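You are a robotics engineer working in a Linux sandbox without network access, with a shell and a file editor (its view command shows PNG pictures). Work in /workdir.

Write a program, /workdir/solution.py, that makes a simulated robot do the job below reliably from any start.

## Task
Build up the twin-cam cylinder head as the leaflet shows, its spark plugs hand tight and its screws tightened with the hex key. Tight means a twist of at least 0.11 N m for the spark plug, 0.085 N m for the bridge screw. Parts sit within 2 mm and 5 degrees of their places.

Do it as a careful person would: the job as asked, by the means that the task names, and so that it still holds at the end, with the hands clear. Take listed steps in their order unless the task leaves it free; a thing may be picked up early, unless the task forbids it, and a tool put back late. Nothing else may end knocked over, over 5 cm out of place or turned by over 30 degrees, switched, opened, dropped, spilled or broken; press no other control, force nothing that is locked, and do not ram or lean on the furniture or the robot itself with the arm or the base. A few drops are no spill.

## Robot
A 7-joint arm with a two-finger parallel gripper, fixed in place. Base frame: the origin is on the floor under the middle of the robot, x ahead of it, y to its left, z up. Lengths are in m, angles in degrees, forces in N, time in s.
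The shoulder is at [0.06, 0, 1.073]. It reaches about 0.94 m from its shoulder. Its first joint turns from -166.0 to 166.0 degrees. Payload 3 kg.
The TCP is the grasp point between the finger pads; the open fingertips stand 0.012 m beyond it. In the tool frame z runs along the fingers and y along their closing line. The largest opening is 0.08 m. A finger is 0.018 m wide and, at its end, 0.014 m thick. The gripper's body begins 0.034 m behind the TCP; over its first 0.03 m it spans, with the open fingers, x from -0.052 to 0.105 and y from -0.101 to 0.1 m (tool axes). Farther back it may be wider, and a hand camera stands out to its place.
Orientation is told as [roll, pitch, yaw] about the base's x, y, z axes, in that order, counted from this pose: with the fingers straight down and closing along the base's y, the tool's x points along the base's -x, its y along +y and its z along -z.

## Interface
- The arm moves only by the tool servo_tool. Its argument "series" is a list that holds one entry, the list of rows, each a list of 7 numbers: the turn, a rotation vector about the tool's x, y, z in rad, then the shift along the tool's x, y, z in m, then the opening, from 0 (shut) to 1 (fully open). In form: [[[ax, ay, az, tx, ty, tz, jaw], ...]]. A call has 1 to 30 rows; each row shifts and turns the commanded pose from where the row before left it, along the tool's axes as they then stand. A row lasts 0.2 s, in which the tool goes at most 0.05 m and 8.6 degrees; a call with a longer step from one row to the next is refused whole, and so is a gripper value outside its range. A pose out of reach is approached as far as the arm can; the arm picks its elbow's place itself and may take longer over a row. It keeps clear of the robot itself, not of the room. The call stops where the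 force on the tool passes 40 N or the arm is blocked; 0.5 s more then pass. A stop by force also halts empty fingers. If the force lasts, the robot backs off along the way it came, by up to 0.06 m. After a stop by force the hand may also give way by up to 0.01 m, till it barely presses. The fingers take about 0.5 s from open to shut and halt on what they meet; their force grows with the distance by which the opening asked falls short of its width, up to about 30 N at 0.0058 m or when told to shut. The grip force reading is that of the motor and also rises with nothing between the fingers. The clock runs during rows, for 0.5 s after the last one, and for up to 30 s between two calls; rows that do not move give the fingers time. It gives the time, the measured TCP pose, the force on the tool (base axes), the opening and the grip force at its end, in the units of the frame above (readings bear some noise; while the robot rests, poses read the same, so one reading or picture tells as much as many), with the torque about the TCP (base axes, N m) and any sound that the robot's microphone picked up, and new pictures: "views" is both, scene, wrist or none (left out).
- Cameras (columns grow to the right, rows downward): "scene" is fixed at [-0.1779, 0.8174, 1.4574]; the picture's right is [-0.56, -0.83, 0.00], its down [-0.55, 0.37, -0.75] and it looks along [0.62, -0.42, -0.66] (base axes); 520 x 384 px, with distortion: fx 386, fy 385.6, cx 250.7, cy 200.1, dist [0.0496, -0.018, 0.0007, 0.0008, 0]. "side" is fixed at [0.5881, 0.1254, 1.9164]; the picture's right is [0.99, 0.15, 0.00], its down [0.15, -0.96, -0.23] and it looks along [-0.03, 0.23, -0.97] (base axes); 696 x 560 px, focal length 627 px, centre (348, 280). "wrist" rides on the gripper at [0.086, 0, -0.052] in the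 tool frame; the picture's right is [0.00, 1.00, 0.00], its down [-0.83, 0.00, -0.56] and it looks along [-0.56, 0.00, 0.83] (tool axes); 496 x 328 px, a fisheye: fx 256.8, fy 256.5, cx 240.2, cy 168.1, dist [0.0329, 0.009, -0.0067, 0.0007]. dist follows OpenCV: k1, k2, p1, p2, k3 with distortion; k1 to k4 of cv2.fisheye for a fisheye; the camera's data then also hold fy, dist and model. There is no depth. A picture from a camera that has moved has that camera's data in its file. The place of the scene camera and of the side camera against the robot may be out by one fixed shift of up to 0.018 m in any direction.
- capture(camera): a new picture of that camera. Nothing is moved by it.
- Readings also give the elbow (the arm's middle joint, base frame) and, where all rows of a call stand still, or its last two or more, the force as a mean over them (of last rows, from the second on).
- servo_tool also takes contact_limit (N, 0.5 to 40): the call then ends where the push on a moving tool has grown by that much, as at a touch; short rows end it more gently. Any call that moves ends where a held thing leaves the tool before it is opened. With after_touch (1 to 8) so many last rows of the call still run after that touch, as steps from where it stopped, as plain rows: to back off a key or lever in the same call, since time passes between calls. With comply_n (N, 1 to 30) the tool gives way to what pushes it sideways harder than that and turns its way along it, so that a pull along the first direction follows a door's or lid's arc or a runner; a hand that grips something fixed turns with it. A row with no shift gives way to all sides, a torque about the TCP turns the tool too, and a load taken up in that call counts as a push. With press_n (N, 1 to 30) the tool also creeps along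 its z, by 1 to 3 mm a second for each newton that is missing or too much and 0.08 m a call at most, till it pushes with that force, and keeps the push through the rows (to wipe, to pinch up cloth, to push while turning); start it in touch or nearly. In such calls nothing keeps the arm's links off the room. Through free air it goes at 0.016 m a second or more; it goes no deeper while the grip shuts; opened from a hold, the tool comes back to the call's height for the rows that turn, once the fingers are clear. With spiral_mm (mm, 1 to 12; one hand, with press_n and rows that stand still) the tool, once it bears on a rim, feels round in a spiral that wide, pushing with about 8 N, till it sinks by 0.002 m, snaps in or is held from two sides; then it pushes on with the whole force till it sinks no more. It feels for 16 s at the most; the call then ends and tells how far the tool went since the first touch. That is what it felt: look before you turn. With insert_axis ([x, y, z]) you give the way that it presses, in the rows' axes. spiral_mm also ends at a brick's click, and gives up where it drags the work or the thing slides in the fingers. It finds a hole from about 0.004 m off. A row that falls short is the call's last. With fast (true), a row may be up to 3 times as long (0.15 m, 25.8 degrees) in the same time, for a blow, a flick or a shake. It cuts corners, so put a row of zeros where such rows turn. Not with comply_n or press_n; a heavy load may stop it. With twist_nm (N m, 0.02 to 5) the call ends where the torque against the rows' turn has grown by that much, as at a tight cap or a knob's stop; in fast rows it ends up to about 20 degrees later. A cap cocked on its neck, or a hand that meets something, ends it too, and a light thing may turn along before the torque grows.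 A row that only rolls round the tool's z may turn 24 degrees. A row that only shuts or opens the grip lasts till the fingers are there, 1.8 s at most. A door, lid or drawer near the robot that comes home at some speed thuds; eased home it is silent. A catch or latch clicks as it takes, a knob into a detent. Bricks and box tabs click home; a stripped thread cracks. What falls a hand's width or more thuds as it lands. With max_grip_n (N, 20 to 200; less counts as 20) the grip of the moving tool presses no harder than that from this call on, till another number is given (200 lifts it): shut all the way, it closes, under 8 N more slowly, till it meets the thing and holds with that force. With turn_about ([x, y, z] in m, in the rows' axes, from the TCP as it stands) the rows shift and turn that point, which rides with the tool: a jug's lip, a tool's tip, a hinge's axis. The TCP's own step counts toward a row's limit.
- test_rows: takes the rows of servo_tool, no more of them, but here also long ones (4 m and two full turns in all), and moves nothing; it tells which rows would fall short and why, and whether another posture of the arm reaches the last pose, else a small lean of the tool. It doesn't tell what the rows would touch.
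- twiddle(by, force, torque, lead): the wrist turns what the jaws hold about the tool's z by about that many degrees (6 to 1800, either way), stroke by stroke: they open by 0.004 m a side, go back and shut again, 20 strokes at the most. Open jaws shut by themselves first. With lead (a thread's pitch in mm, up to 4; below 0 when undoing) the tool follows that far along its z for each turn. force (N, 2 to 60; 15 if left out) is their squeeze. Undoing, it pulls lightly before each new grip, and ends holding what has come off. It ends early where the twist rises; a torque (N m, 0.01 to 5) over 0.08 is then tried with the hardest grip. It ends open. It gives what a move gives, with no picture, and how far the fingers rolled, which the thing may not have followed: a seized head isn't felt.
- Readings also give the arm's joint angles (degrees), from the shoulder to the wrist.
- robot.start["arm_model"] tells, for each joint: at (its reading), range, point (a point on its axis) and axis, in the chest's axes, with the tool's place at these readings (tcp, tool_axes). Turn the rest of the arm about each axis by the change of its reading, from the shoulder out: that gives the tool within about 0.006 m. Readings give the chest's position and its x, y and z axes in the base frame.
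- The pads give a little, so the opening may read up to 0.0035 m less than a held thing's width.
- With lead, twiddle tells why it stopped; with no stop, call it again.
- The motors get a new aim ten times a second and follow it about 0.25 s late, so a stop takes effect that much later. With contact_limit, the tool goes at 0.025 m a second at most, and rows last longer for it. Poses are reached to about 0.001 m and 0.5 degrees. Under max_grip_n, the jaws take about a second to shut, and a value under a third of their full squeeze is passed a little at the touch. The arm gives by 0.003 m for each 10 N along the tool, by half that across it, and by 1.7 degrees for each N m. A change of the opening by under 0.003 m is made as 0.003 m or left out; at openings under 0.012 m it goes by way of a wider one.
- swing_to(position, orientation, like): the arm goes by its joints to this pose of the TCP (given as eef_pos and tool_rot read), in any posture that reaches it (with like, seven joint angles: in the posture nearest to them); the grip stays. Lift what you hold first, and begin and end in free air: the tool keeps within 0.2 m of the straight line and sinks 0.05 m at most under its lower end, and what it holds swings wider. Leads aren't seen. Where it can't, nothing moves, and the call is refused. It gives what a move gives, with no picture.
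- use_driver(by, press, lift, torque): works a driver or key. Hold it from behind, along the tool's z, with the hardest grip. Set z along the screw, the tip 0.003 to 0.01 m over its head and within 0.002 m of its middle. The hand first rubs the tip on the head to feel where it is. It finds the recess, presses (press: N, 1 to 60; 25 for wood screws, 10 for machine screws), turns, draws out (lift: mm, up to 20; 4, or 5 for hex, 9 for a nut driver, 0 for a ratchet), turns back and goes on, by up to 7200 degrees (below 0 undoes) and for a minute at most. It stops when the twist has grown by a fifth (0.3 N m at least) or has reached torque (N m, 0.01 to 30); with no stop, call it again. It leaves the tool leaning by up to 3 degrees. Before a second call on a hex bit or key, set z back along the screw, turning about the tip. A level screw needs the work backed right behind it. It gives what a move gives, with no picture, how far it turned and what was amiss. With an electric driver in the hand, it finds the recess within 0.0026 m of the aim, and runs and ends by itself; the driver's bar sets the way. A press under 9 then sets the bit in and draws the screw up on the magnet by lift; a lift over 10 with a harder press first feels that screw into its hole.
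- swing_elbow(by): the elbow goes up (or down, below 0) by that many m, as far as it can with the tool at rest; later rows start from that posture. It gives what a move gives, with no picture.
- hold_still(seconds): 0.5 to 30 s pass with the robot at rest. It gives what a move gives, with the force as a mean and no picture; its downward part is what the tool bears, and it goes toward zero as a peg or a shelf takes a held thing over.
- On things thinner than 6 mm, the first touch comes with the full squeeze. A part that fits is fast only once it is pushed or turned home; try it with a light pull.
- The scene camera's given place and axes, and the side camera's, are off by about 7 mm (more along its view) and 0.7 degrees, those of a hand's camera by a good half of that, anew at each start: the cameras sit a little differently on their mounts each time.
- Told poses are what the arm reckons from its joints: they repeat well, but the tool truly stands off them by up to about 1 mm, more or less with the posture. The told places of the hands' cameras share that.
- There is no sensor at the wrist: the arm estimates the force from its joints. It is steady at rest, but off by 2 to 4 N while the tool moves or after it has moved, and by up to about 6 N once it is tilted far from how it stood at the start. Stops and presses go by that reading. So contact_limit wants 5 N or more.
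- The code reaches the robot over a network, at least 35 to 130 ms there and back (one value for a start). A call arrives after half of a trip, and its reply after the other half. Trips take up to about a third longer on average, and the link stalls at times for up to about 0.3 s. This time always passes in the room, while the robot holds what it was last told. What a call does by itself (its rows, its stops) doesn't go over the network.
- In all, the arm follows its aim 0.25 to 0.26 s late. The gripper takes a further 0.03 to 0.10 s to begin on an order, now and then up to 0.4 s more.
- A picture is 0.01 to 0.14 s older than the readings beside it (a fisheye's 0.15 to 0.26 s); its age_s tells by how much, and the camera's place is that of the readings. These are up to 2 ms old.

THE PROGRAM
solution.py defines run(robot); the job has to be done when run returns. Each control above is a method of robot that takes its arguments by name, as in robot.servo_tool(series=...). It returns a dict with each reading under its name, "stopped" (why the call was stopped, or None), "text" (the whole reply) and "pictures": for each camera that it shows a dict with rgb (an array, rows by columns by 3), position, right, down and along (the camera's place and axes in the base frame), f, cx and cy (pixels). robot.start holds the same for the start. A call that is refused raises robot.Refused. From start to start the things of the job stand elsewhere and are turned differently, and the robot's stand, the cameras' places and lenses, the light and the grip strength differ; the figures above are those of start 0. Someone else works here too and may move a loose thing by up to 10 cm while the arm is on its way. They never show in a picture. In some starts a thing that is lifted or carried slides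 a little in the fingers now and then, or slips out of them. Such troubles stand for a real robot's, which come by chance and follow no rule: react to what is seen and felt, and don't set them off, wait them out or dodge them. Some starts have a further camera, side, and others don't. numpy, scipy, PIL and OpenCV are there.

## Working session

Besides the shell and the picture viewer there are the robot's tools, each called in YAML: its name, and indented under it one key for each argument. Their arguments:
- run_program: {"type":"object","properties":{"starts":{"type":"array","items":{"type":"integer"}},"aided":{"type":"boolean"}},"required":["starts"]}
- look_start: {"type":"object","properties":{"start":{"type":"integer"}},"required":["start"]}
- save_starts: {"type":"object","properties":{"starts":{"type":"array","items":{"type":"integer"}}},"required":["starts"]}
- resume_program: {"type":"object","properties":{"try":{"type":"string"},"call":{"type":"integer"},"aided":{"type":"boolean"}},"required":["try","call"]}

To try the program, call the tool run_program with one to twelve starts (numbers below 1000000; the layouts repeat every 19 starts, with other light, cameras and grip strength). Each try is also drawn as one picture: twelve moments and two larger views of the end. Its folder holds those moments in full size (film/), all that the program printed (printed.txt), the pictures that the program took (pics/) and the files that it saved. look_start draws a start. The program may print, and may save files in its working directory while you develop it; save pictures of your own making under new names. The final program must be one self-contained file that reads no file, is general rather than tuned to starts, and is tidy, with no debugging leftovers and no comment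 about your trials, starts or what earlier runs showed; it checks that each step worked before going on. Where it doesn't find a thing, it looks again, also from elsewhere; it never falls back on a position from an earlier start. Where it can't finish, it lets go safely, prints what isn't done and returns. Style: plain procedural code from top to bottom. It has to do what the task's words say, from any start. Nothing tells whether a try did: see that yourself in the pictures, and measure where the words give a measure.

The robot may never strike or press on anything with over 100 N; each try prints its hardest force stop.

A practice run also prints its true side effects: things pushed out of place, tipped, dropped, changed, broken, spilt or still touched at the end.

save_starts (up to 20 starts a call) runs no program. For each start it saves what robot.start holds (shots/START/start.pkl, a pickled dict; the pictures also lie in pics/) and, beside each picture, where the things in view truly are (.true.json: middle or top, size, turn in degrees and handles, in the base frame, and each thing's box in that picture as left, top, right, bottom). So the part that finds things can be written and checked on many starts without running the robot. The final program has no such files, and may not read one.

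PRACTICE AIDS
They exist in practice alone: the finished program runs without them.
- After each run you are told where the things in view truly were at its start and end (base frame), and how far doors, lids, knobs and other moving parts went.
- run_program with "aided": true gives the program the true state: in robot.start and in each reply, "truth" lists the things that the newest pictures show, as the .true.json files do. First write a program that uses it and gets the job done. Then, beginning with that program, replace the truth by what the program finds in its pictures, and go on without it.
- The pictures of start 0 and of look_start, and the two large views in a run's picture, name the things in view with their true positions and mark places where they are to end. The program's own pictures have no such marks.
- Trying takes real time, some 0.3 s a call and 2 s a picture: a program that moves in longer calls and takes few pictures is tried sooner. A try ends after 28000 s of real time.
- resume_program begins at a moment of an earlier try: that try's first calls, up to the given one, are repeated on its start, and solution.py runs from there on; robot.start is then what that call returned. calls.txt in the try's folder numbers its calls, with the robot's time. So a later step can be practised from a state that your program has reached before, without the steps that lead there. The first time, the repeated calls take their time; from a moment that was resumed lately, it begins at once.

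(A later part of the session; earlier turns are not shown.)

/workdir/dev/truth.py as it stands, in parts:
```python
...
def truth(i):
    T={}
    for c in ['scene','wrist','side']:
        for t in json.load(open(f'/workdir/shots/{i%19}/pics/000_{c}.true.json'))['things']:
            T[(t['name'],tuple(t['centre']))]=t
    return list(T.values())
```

```bash
cd /workdir; ls; ls src dev runs; cat src/10_geometry.py src/20_arm.py
```

```text
dev
pics
runs
shots
solution.py
src
start0
dev:
Z.pkl
base.py
e1.py
e2.py
e3.py
e4.py
fing.py
lib.py
meas.py
mont.py
motion0.py
room0.pkl
room2.pkl
room4.pkl
room8.pkl
t1.py
tri.py
truth.py
v0.py
v1.py

runs:
002_start1
003_start2
004_start2
005_start0
005_start2
005_start4
005_start8
006_start2

src:
10_geometry.py
20_arm.py
30_edges.py
40_head.py
"""Builds up the twin-cam cylinder head: plugs, tappets, camshafts, bridges, screws.

Lengths are in m and angles in degrees; a pose is a 4 x 4 matrix in the base frame.
"""
import cv2
import numpy as np
from scipy.ndimage import gaussian_filter1d, map_coordinates
from scipy.optimize import least_squares
from scipy.spatial.transform import Rotation

X, Y, Z = np.eye(3)
SHOULDER = np.array([0.06, 0.0, 1.073])

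arm = {}        # the robot, its newest readings and its kinematics
room = {}       # the camera's mount, the head's pose, the bench's height
things = []     # what has been found: kind, pose, and whether it is fitted


class Trouble(Exception):
    """A step did not work out."""


# ---------------------------------------------------------------- poses

def unit(v):
    v = np.asarray(v, float)
    return v / (np.linalg.norm(v, axis=-1, keepdims=True) + 1e-12)


def frame(rotation=np.eye(3), place=(0, 0, 0)):
    pose = np.eye(4)
    pose[:3, :3], pose[:3, 3] = rotation, place
    return pose


def shift(*place):
    return frame(place=np.ravel(place))


def turn(axis, degrees):
    return frame(Rotation.from_rotvec(unit(axis) * np.radians(degrees)).as_matrix())


def nudge(x):
    """The pose of a shift x[:3] and a rotation vector x[3:6] (rad)."""
    return frame(Rotation.from_rotvec(x[3:6]).as_matrix(), x[:3])


def inverse(pose):
    return np.linalg.inv(pose)


def apply(pose, points):
    return np.asarray(points, float) @ pose[:3, :3].T + pose[:3, 3]


def angle(a, b):
    return np.degrees(np.arccos(np.clip((unit(a) * unit(b)).sum(-1), -1, 1)))


def heading(v):
    return np.degrees(np.arctan2(v[1], v[0]))


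def wrap(degrees):
    return (degrees + 180) % 360 - 180


def azimuth(place):
    return heading(place - SHOULDER)


def radius(place):
    return np.linalg.norm((place - SHOULDER)[..., :2], axis=-1)


def apart(a, b):
    """How far two poses differ: m and degrees."""
    d = inverse(a) @ b
    return np.linalg.norm(d[:3, 3]), np.degrees(Rotation.from_matrix(d[:3, :3]).magnitude())


def swing(a, b):
    """The shortest turn that takes direction a to direction b."""
    across = np.cross(a, b)
    return turn(across if np.linalg.norm(across) > 1e-9 else X, angle(a, b))


DOWN = turn(Y, 180)     # the tool with its fingers straight down


def posture(place, spin, lean=0.0):
    """A tool pose: spun from the radial direction, its fingers leaning outward."""
    return shift(place) @ turn(Z, azimuth(place)) @ turn(Y, -lean) @ turn(Z, spin) @ DOWN


# ---------------------------------------------------------------- cameras

def camera(picture):
    axes = np.array([picture['right'], picture['down'], picture['along']], float).T
    return dict(rgb=picture['rgb'].astype(np.float32),
                pose=frame(Rotation.from_matrix(axes).as_matrix(), picture['position']),
                focal=np.array([picture['f'], picture.get('fy', picture['f'])]),
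                centre=np.array([picture['cx'], picture['cy']]),
                dist=np.array(picture.get('dist', np.zeros(5)), float),
                fisheye=picture.get('model') == 'fisheye')


def project(cam, points):
    q = apply(inverse(cam['pose']), points)
    k, r = cam['dist'], np.hypot(q[..., 0], q[..., 1]) + 1e-12
    if cam['fisheye']:
        t = np.minimum(np.arctan2(r, q[..., 2]), 1.45)
        bent = t * (1 + k[0] * t ** 2 + k[1] * t ** 4 + k[2] * t ** 6 + k[3] * t ** 8)
    else:
        t = np.minimum(r / np.maximum(q[..., 2], 1e-6), 1.5)
        bent = t * (1 + k[0] * t ** 2 + k[1] * t ** 4)
    return cam['centre'] + cam['focal'] * q[..., :2] * (bent / r)[..., None]


def rays(cam, pixels):
    u = (np.asarray(pixels, float) - cam['centre']) / cam['focal']
    k, bent = cam['dist'], np.linalg.norm(u, axis=-1) + 1e-12
    t = bent
    for _ in range(8):
        higher = k[2] * t ** 6 + k[3] * t ** 8 if cam['fisheye'] else 0
        t = bent / (1 + k[0] * t ** 2 + k[1] * t ** 4 + higher)
    t = t if cam['fisheye'] else np.arctan(t)
    local = np.concatenate([u * (np.sin(t) / bent)[..., None], np.cos(t)[..., None]], -1)
    return local @ cam['pose'][:3, :3].T


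def on_level(cam, pixels, z):
    way, eye = rays(cam, pixels), cam['pose'][:3, 3]
    return eye + way * ((z - eye[2]) / np.minimum(way[..., 2], -1e-3))[..., None]


def sample(image, pixels):
    """The image's values at these pixels; zero outside it."""
    flat = pixels.reshape(-1, pixels.shape[-2], 2).astype(np.float32)
    values = cv2.remap(image, flat[..., 0], flat[..., 1], cv2.INTER_LINEAR)
    return values.reshape(pixels.shape[:-1] + image.shape[2:])


def grid(half_x, half_y, step):
    x, y = np.meshgrid(np.arange(-half_x, half_x + step / 2, step), np.arange(-half_y, half_y + step / 2, step))
    return np.stack([x, y, 0 * x], -1)


# ---------------------------------------------------------------- the arm

def call(name, **arguments):
    """Use one of the robot's controls and keep its readings."""
    reply = getattr(arm['robot'], name)(**arguments)
    take_readings(reply)
    return reply


def take_readings(reply):
    if 'eef_pos' in reply:
        rotation = Rotation.from_euler('xyz', reply['tool_rot'], degrees=True).as_matrix()
        arm.update(pose=frame(rotation, reply['eef_pos']) @ DOWN, opening=reply['opening'],
                   force=np.array(reply['wrist_force']), joints=np.array(reply['joint angles']))


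def chain(joints):
    """Tool poses, joint axes and joint points for rows of joint angles."""
    model = arm['model']
    rotation, offset = np.tile(np.eye(3), (len(joints), 1, 1)), np.tile(arm['chest'], (len(joints), 1))
    axes, points = [], []
    for j in range(7):
        axes.append(rotation @ unit(model['axis'][j]))
        points.append(rotation @ np.array(model['point'][j]) + offset)
        step = Rotation.from_rotvec(axes[j] * np.radians(joints[:, j:j + 1] - model['at'][j])).as_matrix()
        rotation = step @ rotation
        offset = np.einsum('nij,nj->ni', step, offset - points[j]) + points[j]
    poses = np.tile(np.eye(4), (len(joints), 1, 1))
    poses[:, :3, :3] = rotation @ Rotation.from_matrix(np.array(model['tool_axes']).T).as_matrix()
    poses[:, :3, 3] = rotation @ np.array(model['tcp']) + offset
    return poses, np.stack(axes, 1), np.stack(points, 1)


def spin_of(pose):
    """The tool's turn about its own axis, counted from the radial direction, within the last joint's range."""
    upright = swing(pose[:3, 2], -Z) @ pose
    return wrap(heading(-upright[:3, 0]) - azimuth(pose[:3, 3]) - 45) + 45


def solve_joints(poses, seeds=None):
    """Joint angles, elbow up, for each tool pose, and whether the pose is reached well inside the joints' ranges."""
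    poses = np.array(poses)
    low, high = np.array(arm['model']['range']).T + [[7], [-7]]
    high[3], low[3] = 168, 29
    easy = np.array([[azimuth(p[:3, 3]), 30, 0, 105, 0, 50, -spin_of(p)] for p in poses])
    joints = np.clip(easy if seeds is None else seeds, low, high)
    for n in range(45):
        now, axes, points = chain(joints)
        miss = np.concatenate([poses[:, :3, 3] - now[:, :3, 3], 0.2 * Rotation.from_matrix(
            poses[:, :3, :3] @ now[:, :3, :3].transpose(0, 2, 1)).as_rotvec()], 1)
        slope = np.concatenate([np.cross(axes, now[:, None, :3, 3] - points), 0.2 * axes], 2).transpose(0, 2, 1)
        pull = np.radians(easy - joints) * np.array([0.1, 0, 0.3, 0, 0.05, 0, 0]) * (n < 25 and seeds is None)
        free = np.ones_like(joints)
        for _ in range(2):
            used = slope * free[:, None]
            rest = miss - np.einsum('nij,nj->ni', used, pull)
            gain = np.linalg.solve(used @ used.transpose(0, 2, 1) + 2e-4 * np.eye(6), rest[..., None])
            step = np.degrees((used.transpose(0, 2, 1) @ gain)[..., 0] + pull * free)
            free = free * ~(((joints <= low) & (step < 0)) | ((joints >= high) & (step > 0)))
        step *= np.minimum(1, 15 / (np.abs(step).max(1, keepdims=True) + 1e-9))
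        joints = np.clip(joints + step, low, high)
    return joints, np.linalg.norm(miss, axis=1) < 0.0004


def rows_along(poses, step=0.04, start=None):
    """Rows that take the tool through these poses in straight lines."""
    rows, here = [], arm['pose'] if start is None else start
    for goal in poses:
        spin = Rotation.from_matrix(here[:3, :3].T @ goal[:3, :3]).as_rotvec()
        way = goal[:3, 3] - here[:3, 3]
        n = int(max(1, np.ceil(np.linalg.norm(way) / step), np.ceil(np.degrees(np.linalg.norm(spin)) / 8)))
        for i in range(n):
            axes = here[:3, :3] @ Rotation.from_rotvec(spin * i / n).as_matrix()
            rows.append([*map(float, spin / n), *map(float, axes.T @ way / n), arm['jaw']])
        here = goal
    return rows


def still(n=1):
    return [[0.0] * 6 + [arm['jaw']] for _ in range(n)]


def send(rows, **options):
    for i in range(0, len(rows), 30):
        reply = call('servo_tool', series=[rows[i:i + 30]], **options)
        if reply['stopped']:
            break
    return reply


def move(*poses, step=0.04):
    """Go through free air in straight lines."""
    reply = send(rows_along(poses, step))
    if reply['stopped'] or apart(arm['pose'], poses[-1])[0] > 0.008:
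        raise Trouble('the arm did not get there: %s' % reply['stopped'])


def settle(goal, tolerance=0.0004):
    """Come to a pose exactly. The arm ignores very short steps, so it comes in anew from a little above."""
    for _ in range(4):
        off, askew = apart(arm['pose'], goal)
        if off < tolerance and askew < 0.3:
            return
        above = shift(0, 0, 0.004) @ goal
        wide = [above @ turn((1, 1, 1), 1.5)] if askew >= 0.3 else []
        if send(rows_along(wide + [above, goal]) + still())['stopped']:
            raise Trouble('the arm met something')


def set_jaws(opening, **options):
    arm['jaw'] = float(np.clip(opening / 0.08, 0, 1))
    return send(still(3), **options)


def touch(goal, limit=6, step=0.002):
    """Go slowly toward a pose; tells whether something was met on the way."""
    return bool(send(rows_along([goal], step), contact_limit=limit)['stopped'])


def arc(start, goal, level):
    """Poses from start to goal at this height, round the robot's stand and within the wrist's turning range."""
    ends = []
    for pose in (start, goal):
        place = pose[:3, 3]
        local = turn(Z, -azimuth(place)) @ pose
        lean = Rotation.from_matrix(swing(-Z, local[:3, 2])[:3, :3]).as_rotvec()
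        ends.append(np.array([radius(place), azimuth(place), spin_of(pose), *lean]))
    change = np.abs(ends[1] - ends[0])
    n = int(1 + max(change[0] / 0.04, change[1] / 3, change[2] / 7, np.degrees(np.linalg.norm(change[3:])) / 6))
    poses = []
    for share in np.linspace(0, 1, n + 1):
        r, around, spin, *lean = ends[0] + share * (ends[1] - ends[0])
        r -= max(0, min(r, max(ends[0][0], ends[1][0])) - 0.7) * min(1, 3 * np.sin(np.pi * share)) * (change[1:3].max() > 20)
        poses.append(shift(SHOULDER[0], SHOULDER[1], level) @ turn(Z, around) @ shift(r, 0, 0)
                     @ nudge([0, 0, 0, *lean]) @ turn(Z, spin) @ DOWN)
    return poses
```

```bash
cd /workdir; cat src/30_edges.py src/40_head.py; cat dev/lib.py dev/t1.py dev/truth.py dev/mont.py
```

```text
# ---------------------------------------------------------------- fitting outlines to pictures
# A mark is a row of nine numbers: a point of an outline, the outline's direction there, and the
# change of colour that is to be expected from its left side to its right side.

LIGHTER = np.full(3, 3 ** -0.5)
WARMER = unit([1, 0.2, -1.2])


def line_marks(a, b, change, n):
    a, b = np.array(a, float), np.array(b, float)
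    points = a + ((np.arange(n) + 0.5) / n)[:, None] * (b - a)
    return np.hstack([points, np.tile(unit(b - a), (n, 1)), np.tile(change, (n, 1))])


def ring_marks(centre, r, change, n):
    """Marks round a level circle; the change is from inside to outside."""
    a = np.linspace(0, 2 * np.pi, n, endpoint=False)
    out = np.stack([np.cos(a), np.sin(a), 0 * a], 1)
    return np.hstack([centre + r * out, np.cross(Z, out), np.tile(change, (n, 1))])


def rectangle_marks(centre, half_x, half_y, change, step):
    """Marks round a level rectangle; the change is from inside to outside."""
    corners = centre + np.array([[-1, -1, 0], [1, -1, 0], [1, 1, 0], [-1, 1, 0]]) * [half_x, half_y, 0]
    return np.vstack([line_marks(a, b, change, max(3, int(np.linalg.norm(b - a) / step)))
                      for a, b in zip(corners, np.roll(corners, -1, 0))])


def find_edges(cam, marks, pose, reach):
    """Look across each mark for its edge. Gives the pixels found, their normals, which marks show, and which were found."""
    at = project(cam, apply(pose, marks[:, :3]))
    along = unit(project(cam, apply(pose, marks[:, :3] + 1e-4 * marks[:, 3:6])) - at)
    across = np.stack([-along[:, 1], along[:, 0]], 1)
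    steps = np.arange(-reach - 2, reach + 2.01, 0.25)
    profile = sample(cam['rgb'], at[:, None] + steps[None, :, None] * across[:, None])
    slope = 4 * gaussian_filter1d((profile * marks[:, None, 6:]).sum(2), 2.5, axis=1, order=1)[:, 7:-7]
    steps, every = steps[7:-7], np.arange(len(at))
    peaks = (slope[:, 1:-1] >= slope[:, :-2]) & (slope[:, 1:-1] >= slope[:, 2:])
    best = (slope[:, 1:-1] * peaks * np.exp(-0.5 * (steps[1:-1] / reach) ** 2)).argmax(1) + 1
    before, top, after = slope[every, best - 1], slope[every, best], slope[every, best + 1]
    offset = steps[best] + 0.125 * np.clip((before - after) / np.minimum(before - 2 * top + after, -1e-6), -2, 2)
    shows = sample(cam['clear'], at[None])[0] > 0.99
    return at + offset[:, None] * across, across, shows, shows & peaks[every, best - 1] & (top > 4)


def fit_pose(cams, outline, pose, slack, reaches=(6, 4, 2.5, 2), axes=None):
    """Move a pose so that the outline lies on edges in the pictures.

    outline(eye) gives the marks as seen from a point in the thing's own frame. slack tells how far the
    pose may be out: three shifts (m) and three turns (degrees) along the axes, about their origin.
    Gives the pose, and the share of the marks in view that lie on an edge.
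    """
    axes = shift(pose[:3, 3]) if axes is None else axes
    scale = np.concatenate([slack[:3], np.radians(slack[3:])])
    local, x, share = inverse(axes) @ pose, np.zeros(6), 0.0
    for reach in reaches:
        seen, shown = [], 0
        for cam in cams:
            marks = outline(apply(inverse(pose), cam['pose'][:3, 3]))
            pixels, across, shows, found = find_edges(cam, marks, pose, reach)
            seen.append((cam, marks[found, :3], pixels[found], across[found]))
            shown += shows.sum()

        def misses(x):
            moved = axes @ nudge(x * scale) @ local
            return np.concatenate([((project(c, apply(moved, p)) - q) * n).sum(1) for c, p, q, n in seen])

        if len(misses(x)) < 8:
            return pose, 0.0
        for _ in range(5):
            miss = misses(x)
            slope = np.stack([(misses(x + 1e-3 * e) - miss) / 1e-3 for e in np.eye(6)], 1)
            weighted = slope.T / (1 + (miss / (0.25 * reach)) ** 2)
            x = x - np.linalg.solve(weighted @ slope + np.eye(6), weighted @ miss + x)
        pose = axes @ nudge(x * scale) @ local
        share = (np.abs(misses(x)) < 0.9).sum() / max(shown, 1)
    return pose, share


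def best_shift(cam, marks, pose, reach):
    """The shift in pixels that brings the marks onto the strongest edges."""
    at = project(cam, apply(pose, marks[:, :3]))
    along = unit(project(cam, apply(pose, marks[:, :3] + 1e-4 * marks[:, 3:6])) - at)
    across = 2 * np.stack([-along[:, 1], along[:, 0]], 1)
    soft = cv2.GaussianBlur(cam['rgb'], (0, 0), 1.2)
    shifts = grid(reach, reach, 1)[..., :2].reshape(-1, 1, 2)
    change = ((sample(soft, at + across + shifts) - sample(soft, at - across + shifts)) * marks[:, 6:]).sum(2)
    return shifts[(np.clip(change, -50, 50) * sample(cam['clear'], at + shifts)).sum(1).argmax(), 0]


# ---------------------------------------------------------------- the head and the hand's camera
# The head's frame: the origin is in the middle of its deck, x runs along the camshafts, away from
# their gears, and y toward the inlet side.

DECK = 0.081            # the deck's height over the bench
WALL = 0.0225           # the height of the bearing walls, and of the camshafts' axes, over the deck
WALL_X, CAM_Y, SCREW_Y, DOWEL_Y, PLUG_X = 0.088, 0.043, 0.064, 0.019, 0.042
BORE_X = (-0.0595, -0.0245, 0.0245, 0.0595)


def head_marks():
    marks = [ring_marks(np.array([x, side * CAM_Y, -0.0007]), r, LIGHTER, 24)
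             for x in BORE_X for side, r in ((1, 0.0154), (-1, 0.0134))]
    for side in (-1, 1):
        marks.append(ring_marks(np.array([side * PLUG_X, 0, -0.0007]), 0.0072, LIGHTER, 24))
        marks.append(rectangle_marks(np.array([0, side * 0.0625, 0]), 0.0065, 0.0052,
                                     unit([1, 0.4, 0] if side > 0 else [0, 0.7, 0.7]), 0.002))
        marks += [ring_marks(np.array([side * WALL_X, y, WALL - 0.0003]), 0.003, LIGHTER, 12) for y in (-SCREW_Y, SCREW_Y)]
    return np.vstack(marks)


def pad_marks(opening):
    """Where the dark pads meet the white fingers, in the tool's frame."""
    marks = []
    for side in (-1, 1):
        y = side * (opening / 2 + PAD[0])
        marks.append(line_marks((0.009, y, -0.004), (0.009, y, 0.007), side * LIGHTER, 10))
        y = side * (opening / 2 + PAD[1])
        marks.append(line_marks((-0.007, y, PAD[2]), (0.008, y, PAD[2]), side * LIGHTER, 10))
        y = side * opening / 2
        marks.append(line_marks((0.009, y + side * 0.001, PAD[3]), (0.009, y + side * 0.008, PAD[3]), -side * LIGHTER, 6))
    return np.vstack(marks)


PAD = [0.0092, 0.0085, -0.0058, 0.0091]


def mount_camera(cam):
    """Put a picture of the hand's camera in its true place, and mask out the hand."""
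    cam['tool'] = cam['told'] @ inverse(room['told mount'])
    cam['pose'] = cam['tool'] @ room['mount']
    clear = np.zeros(cam['rgb'].shape[:2], np.uint8)
    clear[4:-4, 4:-4] = 1
    half = cam['opening'] / 2
    for side in (-1, 1):
        for lump in ([(-0.0005, -0.006), (-0.0005, 0.012), (0.015, 0.012), (0.016, -0.006)],
                     [(0.008, -0.006), (0.016, -0.006), (0.028, -0.022), (0.028, -0.04), (0, -0.04), (0.008, -0.02)]):
            points = [(x, side * (half + y), z) for y, z in lump for x in (-0.0095, 0.0095)]
            cv2.fillConvexPoly(clear, cv2.convexHull(project(cam, apply(cam['tool'], points)).astype(np.int32)), 0)
    rim = [(-0.02, y, -0.033) for y in np.linspace(-0.11, 0.11, 23)] + [(0.03, y, -0.033) for y in (0.11, 0, -0.11)]
    cv2.fillPoly(clear, [project(cam, apply(cam['tool'], rim)).astype(np.int32)], 0)
    cam['clear'] = cv2.erode(clear, np.ones((3, 3), np.uint8)).astype(np.float32)
    return cam


def look():
    """A picture from the hand's camera, with the arm at rest."""
    cam = camera(send(still(2), views='wrist')['pictures']['wrist'])
    cam.update(told=cam['pose'], opening=arm['opening'], reading=arm['pose'])
    return mount_camera(cam)


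def spot_green_plate(cam):
    """Where a picture shows the head's green base plate, or None."""
    r, g, b = cv2.GaussianBlur(cam['rgb'], (0, 0), 0.8).transpose(2, 0, 1)
    pixels = np.argwhere((g > 1.25 * r) & (g > 1.1 * b) & (g > 20))[:, ::-1]
    points = on_level(cam, pixels, room['bench'] + 0.005)
    points = points[(radius(points) < 1.0) & (radius(points) > 0.25), :2]
    if len(points) < 60:
        return None
    points = points[np.linalg.norm(points - np.median(points, 0), axis=1) < 0.25]
    return np.array([*cv2.minEnclosingCircle(points.astype(np.float32))[0], room['bench'] + DECK]) if len(points) > 50 else None


def match_deck(cam, guess):
    """The head's rough pose from the pattern of its bores, and how well that pattern matches."""
    patch = grid(0.074, 0.07, 0.002)
    pattern = np.ones(patch.shape[:2], np.float32)
    for x, y, r, shade in ([(x, CAM_Y, 0.0155, 0.5) for x in BORE_X] + [(x, -CAM_Y, 0.0135, 0.5) for x in BORE_X]
                           + [(x, 0, 0.007, 0.1) for x in (-PLUG_X, PLUG_X)]):
        pattern[np.linalg.norm(patch - [x, y, 0], axis=2) < r] = shade
    pattern, grey, best = cv2.GaussianBlur(pattern, (0, 0), 1), cam['rgb'].min(2), (0, None)
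    for yaw in range(0, 180, 2):
        area = apply(shift(guess) @ turn(Z, yaw), grid(0.2, 0.2, 0.002))
        match = cv2.matchTemplate(sample(grey, project(cam, area)), pattern, cv2.TM_CCOEFF_NORMED)
        row, column = np.unravel_index(match.argmax(), match.shape)
        if match[row, column] > best[0]:
            best = match[row, column], shift(area[row + len(patch) // 2, column + len(patch[0]) // 2]) @ turn(Z, yaw)
    if best[1] is None:
        return best
    label = grid(0.006, 0.006, 0.002)
    inlet, exhaust = (sample(cam['rgb'], project(cam, apply(best[1], label + [0, y, 0]))).mean((0, 1)) for y in (0.0625, -0.0625))
    return best[0], best[1] @ turn(Z, 0 if (exhaust - inlet) @ WARMER > 0 else 180)


def calibrate(cams):
    """Find the camera's true mount and the head's pose together, from the bores and the finger pads in all pictures."""
    marks = head_marks()
    mounts = np.array([inverse(cam['reading']) @ cam['told'] for cam in cams])
    room['told mount'] = frame(Rotation.from_matrix(mounts[:, :3, :3]).mean().as_matrix(), mounts[:, :3, 3].mean(0))
    for first in (True, False, False):
        seen, shares = [], []
        for cam in map(mount_camera, cams):
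            pads, whole = pad_marks(cam['opening']), dict(cam, clear=np.ones_like(cam['clear']))
            for view, outline, pose, slack in ((cam, marks, room['head'], (0.01, 0.01, 0.01, 1, 1, 2)),
                                               (whole, pads, cam['tool'], (0.008, 0.008, 0.008, 0.1, 0.1, 0.5))):
                if first:
                    middle = apply(pose, outline[:, :3].mean(0))
                    way = rays(view, project(view, middle) + best_shift(view, outline, pose, 32))
                    eye = cam['pose'][:3, 3]
                    pose = shift(eye + way * np.linalg.norm(middle - eye) - middle) @ pose
                pose, share = fit_pose([view], lambda eye: outline, pose, slack, (9, 6, 4, 2.5, 2) if first else (3, 2))
                pixels, across, _, found = find_edges(view, outline, pose, 2)
                if share > 0.4:
                    seen.append((cam, outline is pads, outline[found, :3], pixels[found], across[found]))
                shares.append(share)

        def misses(x):
            mount, head = room['mount'] @ nudge(x), room['head'] @ nudge([*x[6:9], 0, 0, x[9]])
            parts = [((project(dict(cam, pose=cam['tool'] @ mount), apply(cam['tool'] if on_hand else head, points)) - pixels)
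                      * across).sum(1) * (1.5 if on_hand else 1) for cam, on_hand, points, pixels, across in seen]
            return np.concatenate(parts + [x * 50])

        x = least_squares(misses, np.zeros(10), loss='soft_l1', f_scale=0.7, x_scale=0.001).x
        room['mount'], room['head'] = room['mount'] @ nudge(x), room['head'] @ nudge([*x[6:9], 0, 0, x[9]])
    room['bench'] = room['head'][2, 3] - DECK
    return np.median(shares) > 0.5 and np.median(np.abs(misses(np.zeros(10)))) < 0.8


import glob, pickle, sys
import numpy as np
np.set_printoptions(suppress=True, linewidth=170)
for _f in sorted(glob.glob('/workdir/src/[0-9]*.py')):
    exec(compile(open(_f).read(), _f, 'exec'))

def load_old(f):
    c = pickle.load(open(f, 'rb')); cam = camera(c)
    cam.update(told=cam['pose'], opening=0.08, reading=frame(c['R'], c['tcp']))
    return cam

def draw(cam, items, scale=3, crop=None):
    im = cv2.resize(np.clip(cam['rgb'], 0, 255).astype(np.uint8)[:, :, ::-1], None, fx=scale, fy=scale, interpolation=cv2.INTER_CUBIC)
    allp = []
    for pts, col in items:
        px = project(cam, pts); allp.append(px)
        for p in px:
            cv2.circle(im, tuple(np.round((p + 0.5) * scale - 0.5).astype(int)), 1, col, -1)
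    if crop:
        m = np.vstack(allp); c = ((m.min(0) + m.max(0)) / 2 * scale).astype(int)
        im = np.pad(im, ((crop[1], crop[1]), (crop[0], crop[0]), (0, 0)))
        c = np.clip(c, 0, [496 * scale, 328 * scale])
        im = im[c[1] + crop[1] // 2:c[1] + crop[1] // 2 + crop[1], c[0] + crop[0] // 2:c[0] + crop[0] // 2 + crop[0]]
    return np.ascontiguousarray(im[::-1, ::-1])

def sheet(ims, cols, out='/tmp/a.png'):
    H = max(i.shape[0] for i in ims); W = max(i.shape[1] for i in ims)
    o = np.zeros((H * ((len(ims) + cols - 1) // cols), W * cols, 3), np.uint8)
    for k, i in enumerate(ims):
        o[(k // cols) * H:(k // cols) * H + i.shape[0], (k % cols) * W:(k % cols) * W + i.shape[1]] = i
    cv2.imwrite(out, o)

def label(im, s):
    cv2.putText(im, s, (3, 13), cv2.FONT_HERSHEY_SIMPLEX, 0.45, (0, 255, 255), 1); return im
from lib import *
import time
ims=[]
for s in (2,0,4,8):
    st=pickle.load(open(f'../shots/{s}/start.pkl','rb'))
    room['bench']=0.74
    g=spot_green_plate(camera(st['pictures']['scene']))
    cams=[load_old(f) for f in sorted(glob.glob(f'../runs/005_start{s}/h_*.pkl'))]
    room['told mount']=room['mount']=inverse(cams[0]['reading'])@cams[0]['told']
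    t=time.time()
    sc,room['head']=match_deck(mount_camera(cams[0]),g)
    ok=calibrate(cams)
    print(s,ok,round(sc,2),np.round(room['head'][:3,3],4),round(heading(room['head'][:3,0]),2),np.round(room['mount'][:3,3]*1000,2),round(time.time()-t,1))
    D=[];E=[]
    for c in map(mount_camera,cams):
        p,sh=fit_pose([c],lambda e:head_marks(),room['head'],(.003,.003,.003,.01,.01,.5),(3,2))
        D.append([*((p-room['head'])[:3,3]*1000),sh])
        w=dict(c,clear=np.ones_like(c['clear'])); m=pad_marks(0.08)
        px,ac,_,f=find_edges(w,m,c['tool'],2)
        e=((px-project(c,apply(c['tool'],m[:,:3])))*ac).sum(1); e[~f]=np.nan
        E.append([np.nanmedian(e[a:b]) for a,b in ((0,10),(10,20),(20,26),(26,36),(36,46),(46,52))])
    print('  rms',np.round(np.sqrt((np.array(D)**2).mean(0)),2),'pads',np.round(np.nanmedian(E,0),2))
    c=cams[2]; c2=dict(c,rgb=c['rgb']*(0.6+0.4*c['clear'][...,None]))
    ims.append(draw(c2,[(apply(room['head'],head_marks()[:,:3]),(0,255,0)),(apply(c['tool'],pad_marks(0.08)[:,:3]),(0,0,255))],2))
    pickle.dump(dict(room),open(f'room{s}.pkl','wb'))
sheet(ims,2)
import json
def truth(i):
    T={}
    for c in ['scene','wrist','side']:
        for t in json.load(open(f'/workdir/shots/{i%19}/pics/000_{c}.true.json'))['things']:
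            T[(t['name'],tuple(t['centre']))]=t
    return list(T.values())
import sys, pickle, numpy as np, cv2
# usage: mont.py out scale cols files...
out, sc, cols = sys.argv[1], float(sys.argv[2]), int(sys.argv[3])
ims = []
for f in sys.argv[4:]:
    if f.endswith('.pkl'):
        c = pickle.load(open(f, 'rb'))
        im = c['rgb'][:, :, ::-1]
        if c.get('model') == 'fisheye':
            im = im[::-1, ::-1]
    else:
        im = cv2.imread(f)
    im = cv2.resize(np.ascontiguousarray(im), None, fx=sc, fy=sc, interpolation=cv2.INTER_CUBIC)
    cv2.putText(im, f.split('/')[-1][:-4], (4, 14), cv2.FONT_HERSHEY_SIMPLEX, 0.5, (0, 255, 255), 1)
    ims.append(im)
H = max(i.shape[0] for i in ims); W = max(i.shape[1] for i in ims)
rows = (len(ims) + cols - 1) // cols
o = np.zeros((H * rows, W * cols, 3), np.uint8)
for k, i in enumerate(ims):
    o[(k // cols) * H:(k // cols) * H + i.shape[0], (k % cols) * W:(k % cols) * W + i.shape[1]] = i
cv2.imwrite(out, o)
```

View /workdir/start0/pics/000_scene.png

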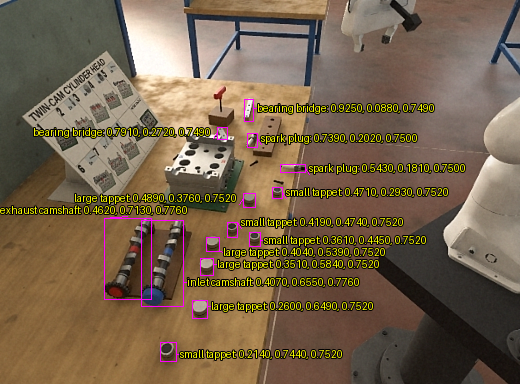

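```bash
cd /workdir; ls runs/003_start2 runs/005_start2 | head -100; python3 dev/mont.py /tmp/a.png 1.6 2 runs/003_start2/leaf_*.pkl; python3 - <<'E'
import sys; sys.path.insert(0,'dev')
from truth import truth
for t in truth(2): print(t)
E
```

```text
runs/003_start2:
block_0.pkl
block_1.pkl
bridge.pkl
calls.txt
cams.pkl
cams1.pkl
film
film.png
head_0.pkl
head_90.pkl
head_low.pkl
head_m90.pkl
head_top.pkl
key_0.pkl
key_1.pkl
leaf_0_0.pkl
leaf_0_1.pkl
leaf_0_2.pkl
leaf_0_3.pkl
leaf_0_4.pkl
leaf_1_0.pkl
leaf_1_1.pkl
leaf_1_2.pkl
leaf_1_3.pkl
leaf_1_4.pkl
leaf_all.pkl
pics
plug.pkl
printed.txt
screw.pkl
solution.py
tappets.pkl

runs/005_start2:
calls.txt
film
film.png
h_over.pkl
h_spin0.pkl
h_spin1.pkl
h_spin2.pkl
h_spin3.pkl
h_spin4.pkl
h_t0.pkl
h_t1.pkl
h_t2.pkl
h_t3.pkl
pics
printed.txt
s_far0.pkl
s_far1.pkl
s_far2.pkl
s_far3.pkl
s_far4.pkl
s_near0.pkl
s_near1.pkl
s_near2.pkl
s_near3.pkl
solution.py
{'name': 'large tappet', 'centre': [0.574, 0.169, 0.752], 'size': [0.03, 0.03, 0.024], 'yaw': -38.0, 'tilt': 0, 'foot_top_z': [0.74, 0.764], 'box': [201, 279, 217, 293]}
{'name': 'large tappet', 'centre': [0.496, 0.015, 0.752], 'size': [0.03, 0.03, 0.024], 'yaw': 67.0, 'tilt': 0, 'foot_top_z': [0.74, 0.764], 'box': [272, 311, 287, 325]}
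{'name': 'large tappet', 'centre': [0.548, 0.299, 0.752], 'size': [0.03, 0.03, 0.024], 'yaw': 24.0, 'tilt': 0, 'foot_top_z': [0.74, 0.764], 'box': [141, 293, 158, 308]}
{'name': 'large tappet', 'centre': [0.485, 0.118, 0.752], 'size': [0.03, 0.03, 0.024], 'yaw': 28.0, 'tilt': 0, 'foot_top_z': [0.74, 0.764], 'box': [225, 318, 241, 333]}
{'name': 'small tappet', 'centre': [0.718, 0.321, 0.752], 'size': [0.026, 0.026, 0.024], 'yaw': -123.0, 'tilt': 0, 'foot_top_z': [0.74, 0.764], 'box': [132, 218, 147, 232]}
{'name': 'small tappet', 'centre': [0.463, -0.135, 0.752], 'size': [0.026, 0.026, 0.024], 'yaw': -45.0, 'tilt': 0, 'foot_top_z': [0.74, 0.764], 'box': [343, 324, 355, 336]}
{'name': 'small tappet', 'centre': [0.55, 0.041, 0.752], 'size': [0.026, 0.026, 0.024], 'yaw': 28.0, 'tilt': 0, 'foot_top_z': [0.74, 0.764], 'box': [260, 288, 274, 300]}
{'name': 'small tappet', 'centre': [0.524, -0.124, 0.752], 'size': [0.026, 0.026, 0.024], 'yaw': 35.0, 'tilt': 0, 'foot_top_z': [0.74, 0.764], 'box': [336, 296, 348, 309]}
{'name': 'inlet camshaft', 'centre': [0.677, 0.13, 0.776], 'size': [0.227, 0.051, 0.051], 'yaw': -102.0, 'tilt': 0, 'foot_top_z': [0.75, 0.801], 'box': [169, 219, 275, 250]}
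{'name': 'exhaust camshaft', 'centre': [0.754, 0.108, 0.776], 'size': [0.216, 0.051, 0.051], 'yaw': -102.0, 'tilt': 0, 'foot_top_z': [0.75, 0.801], 'box': [182, 183, 282, 214]}
{'name': 'bearing bridge', 'centre': [0.471, -0.232, 0.749], 'size': [0.018, 0.144, 0.018], 'yaw': 63.0, 'tilt': 0, 'foot_top_z': [0.74, 0.758], 'box': [375, 293, 410, 356]}
{'name': 'bearing bridge', 'centre': [0.647, -0.388, 0.749], 'size': [0.018, 0.144, 0.018], 'yaw': -73.0, 'tilt': 0, 'foot_top_z': [0.74, 0.758], 'box': [442, 210, 475, 274]}
{'name': 'spark plug', 'centre': [0.654, -0.633, 0.75], 'size': [0.024, 0.02, 0.076], 'yaw': -103.0, 'tilt': 90, 'foot_top_z': [0.74, 0.76], 'box': [564, 216, 575, 250]}
{'name': 'spark plug', 'centre': [0.706, -0.297, 0.75], 'size': [0.024, 0.02, 0.076], 'yaw': -107.0, 'tilt': 90, 'foot_top_z': [0.735, 0.766], 'box': [409, 201, 421, 235]}
{'name': 'bridge screw', 'centre': [0.601, -0.452, 0.744], 'size': [0.01, 0.01, 0.031], 'yaw': 108.0, 'tilt': 84, 'foot_top_z': [0.736, 0.751], 'box': [483, 255, 495, 268]}
{'name': 'bridge screw', 'centre': [0.442, -0.559, 0.744], 'size': [0.01, 0.01, 0.031], 'yaw': 105.0, 'tilt': 84, 'foot_top_z': [0.736, 0.751], 'box': [540, 324, 545, 338]}
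```

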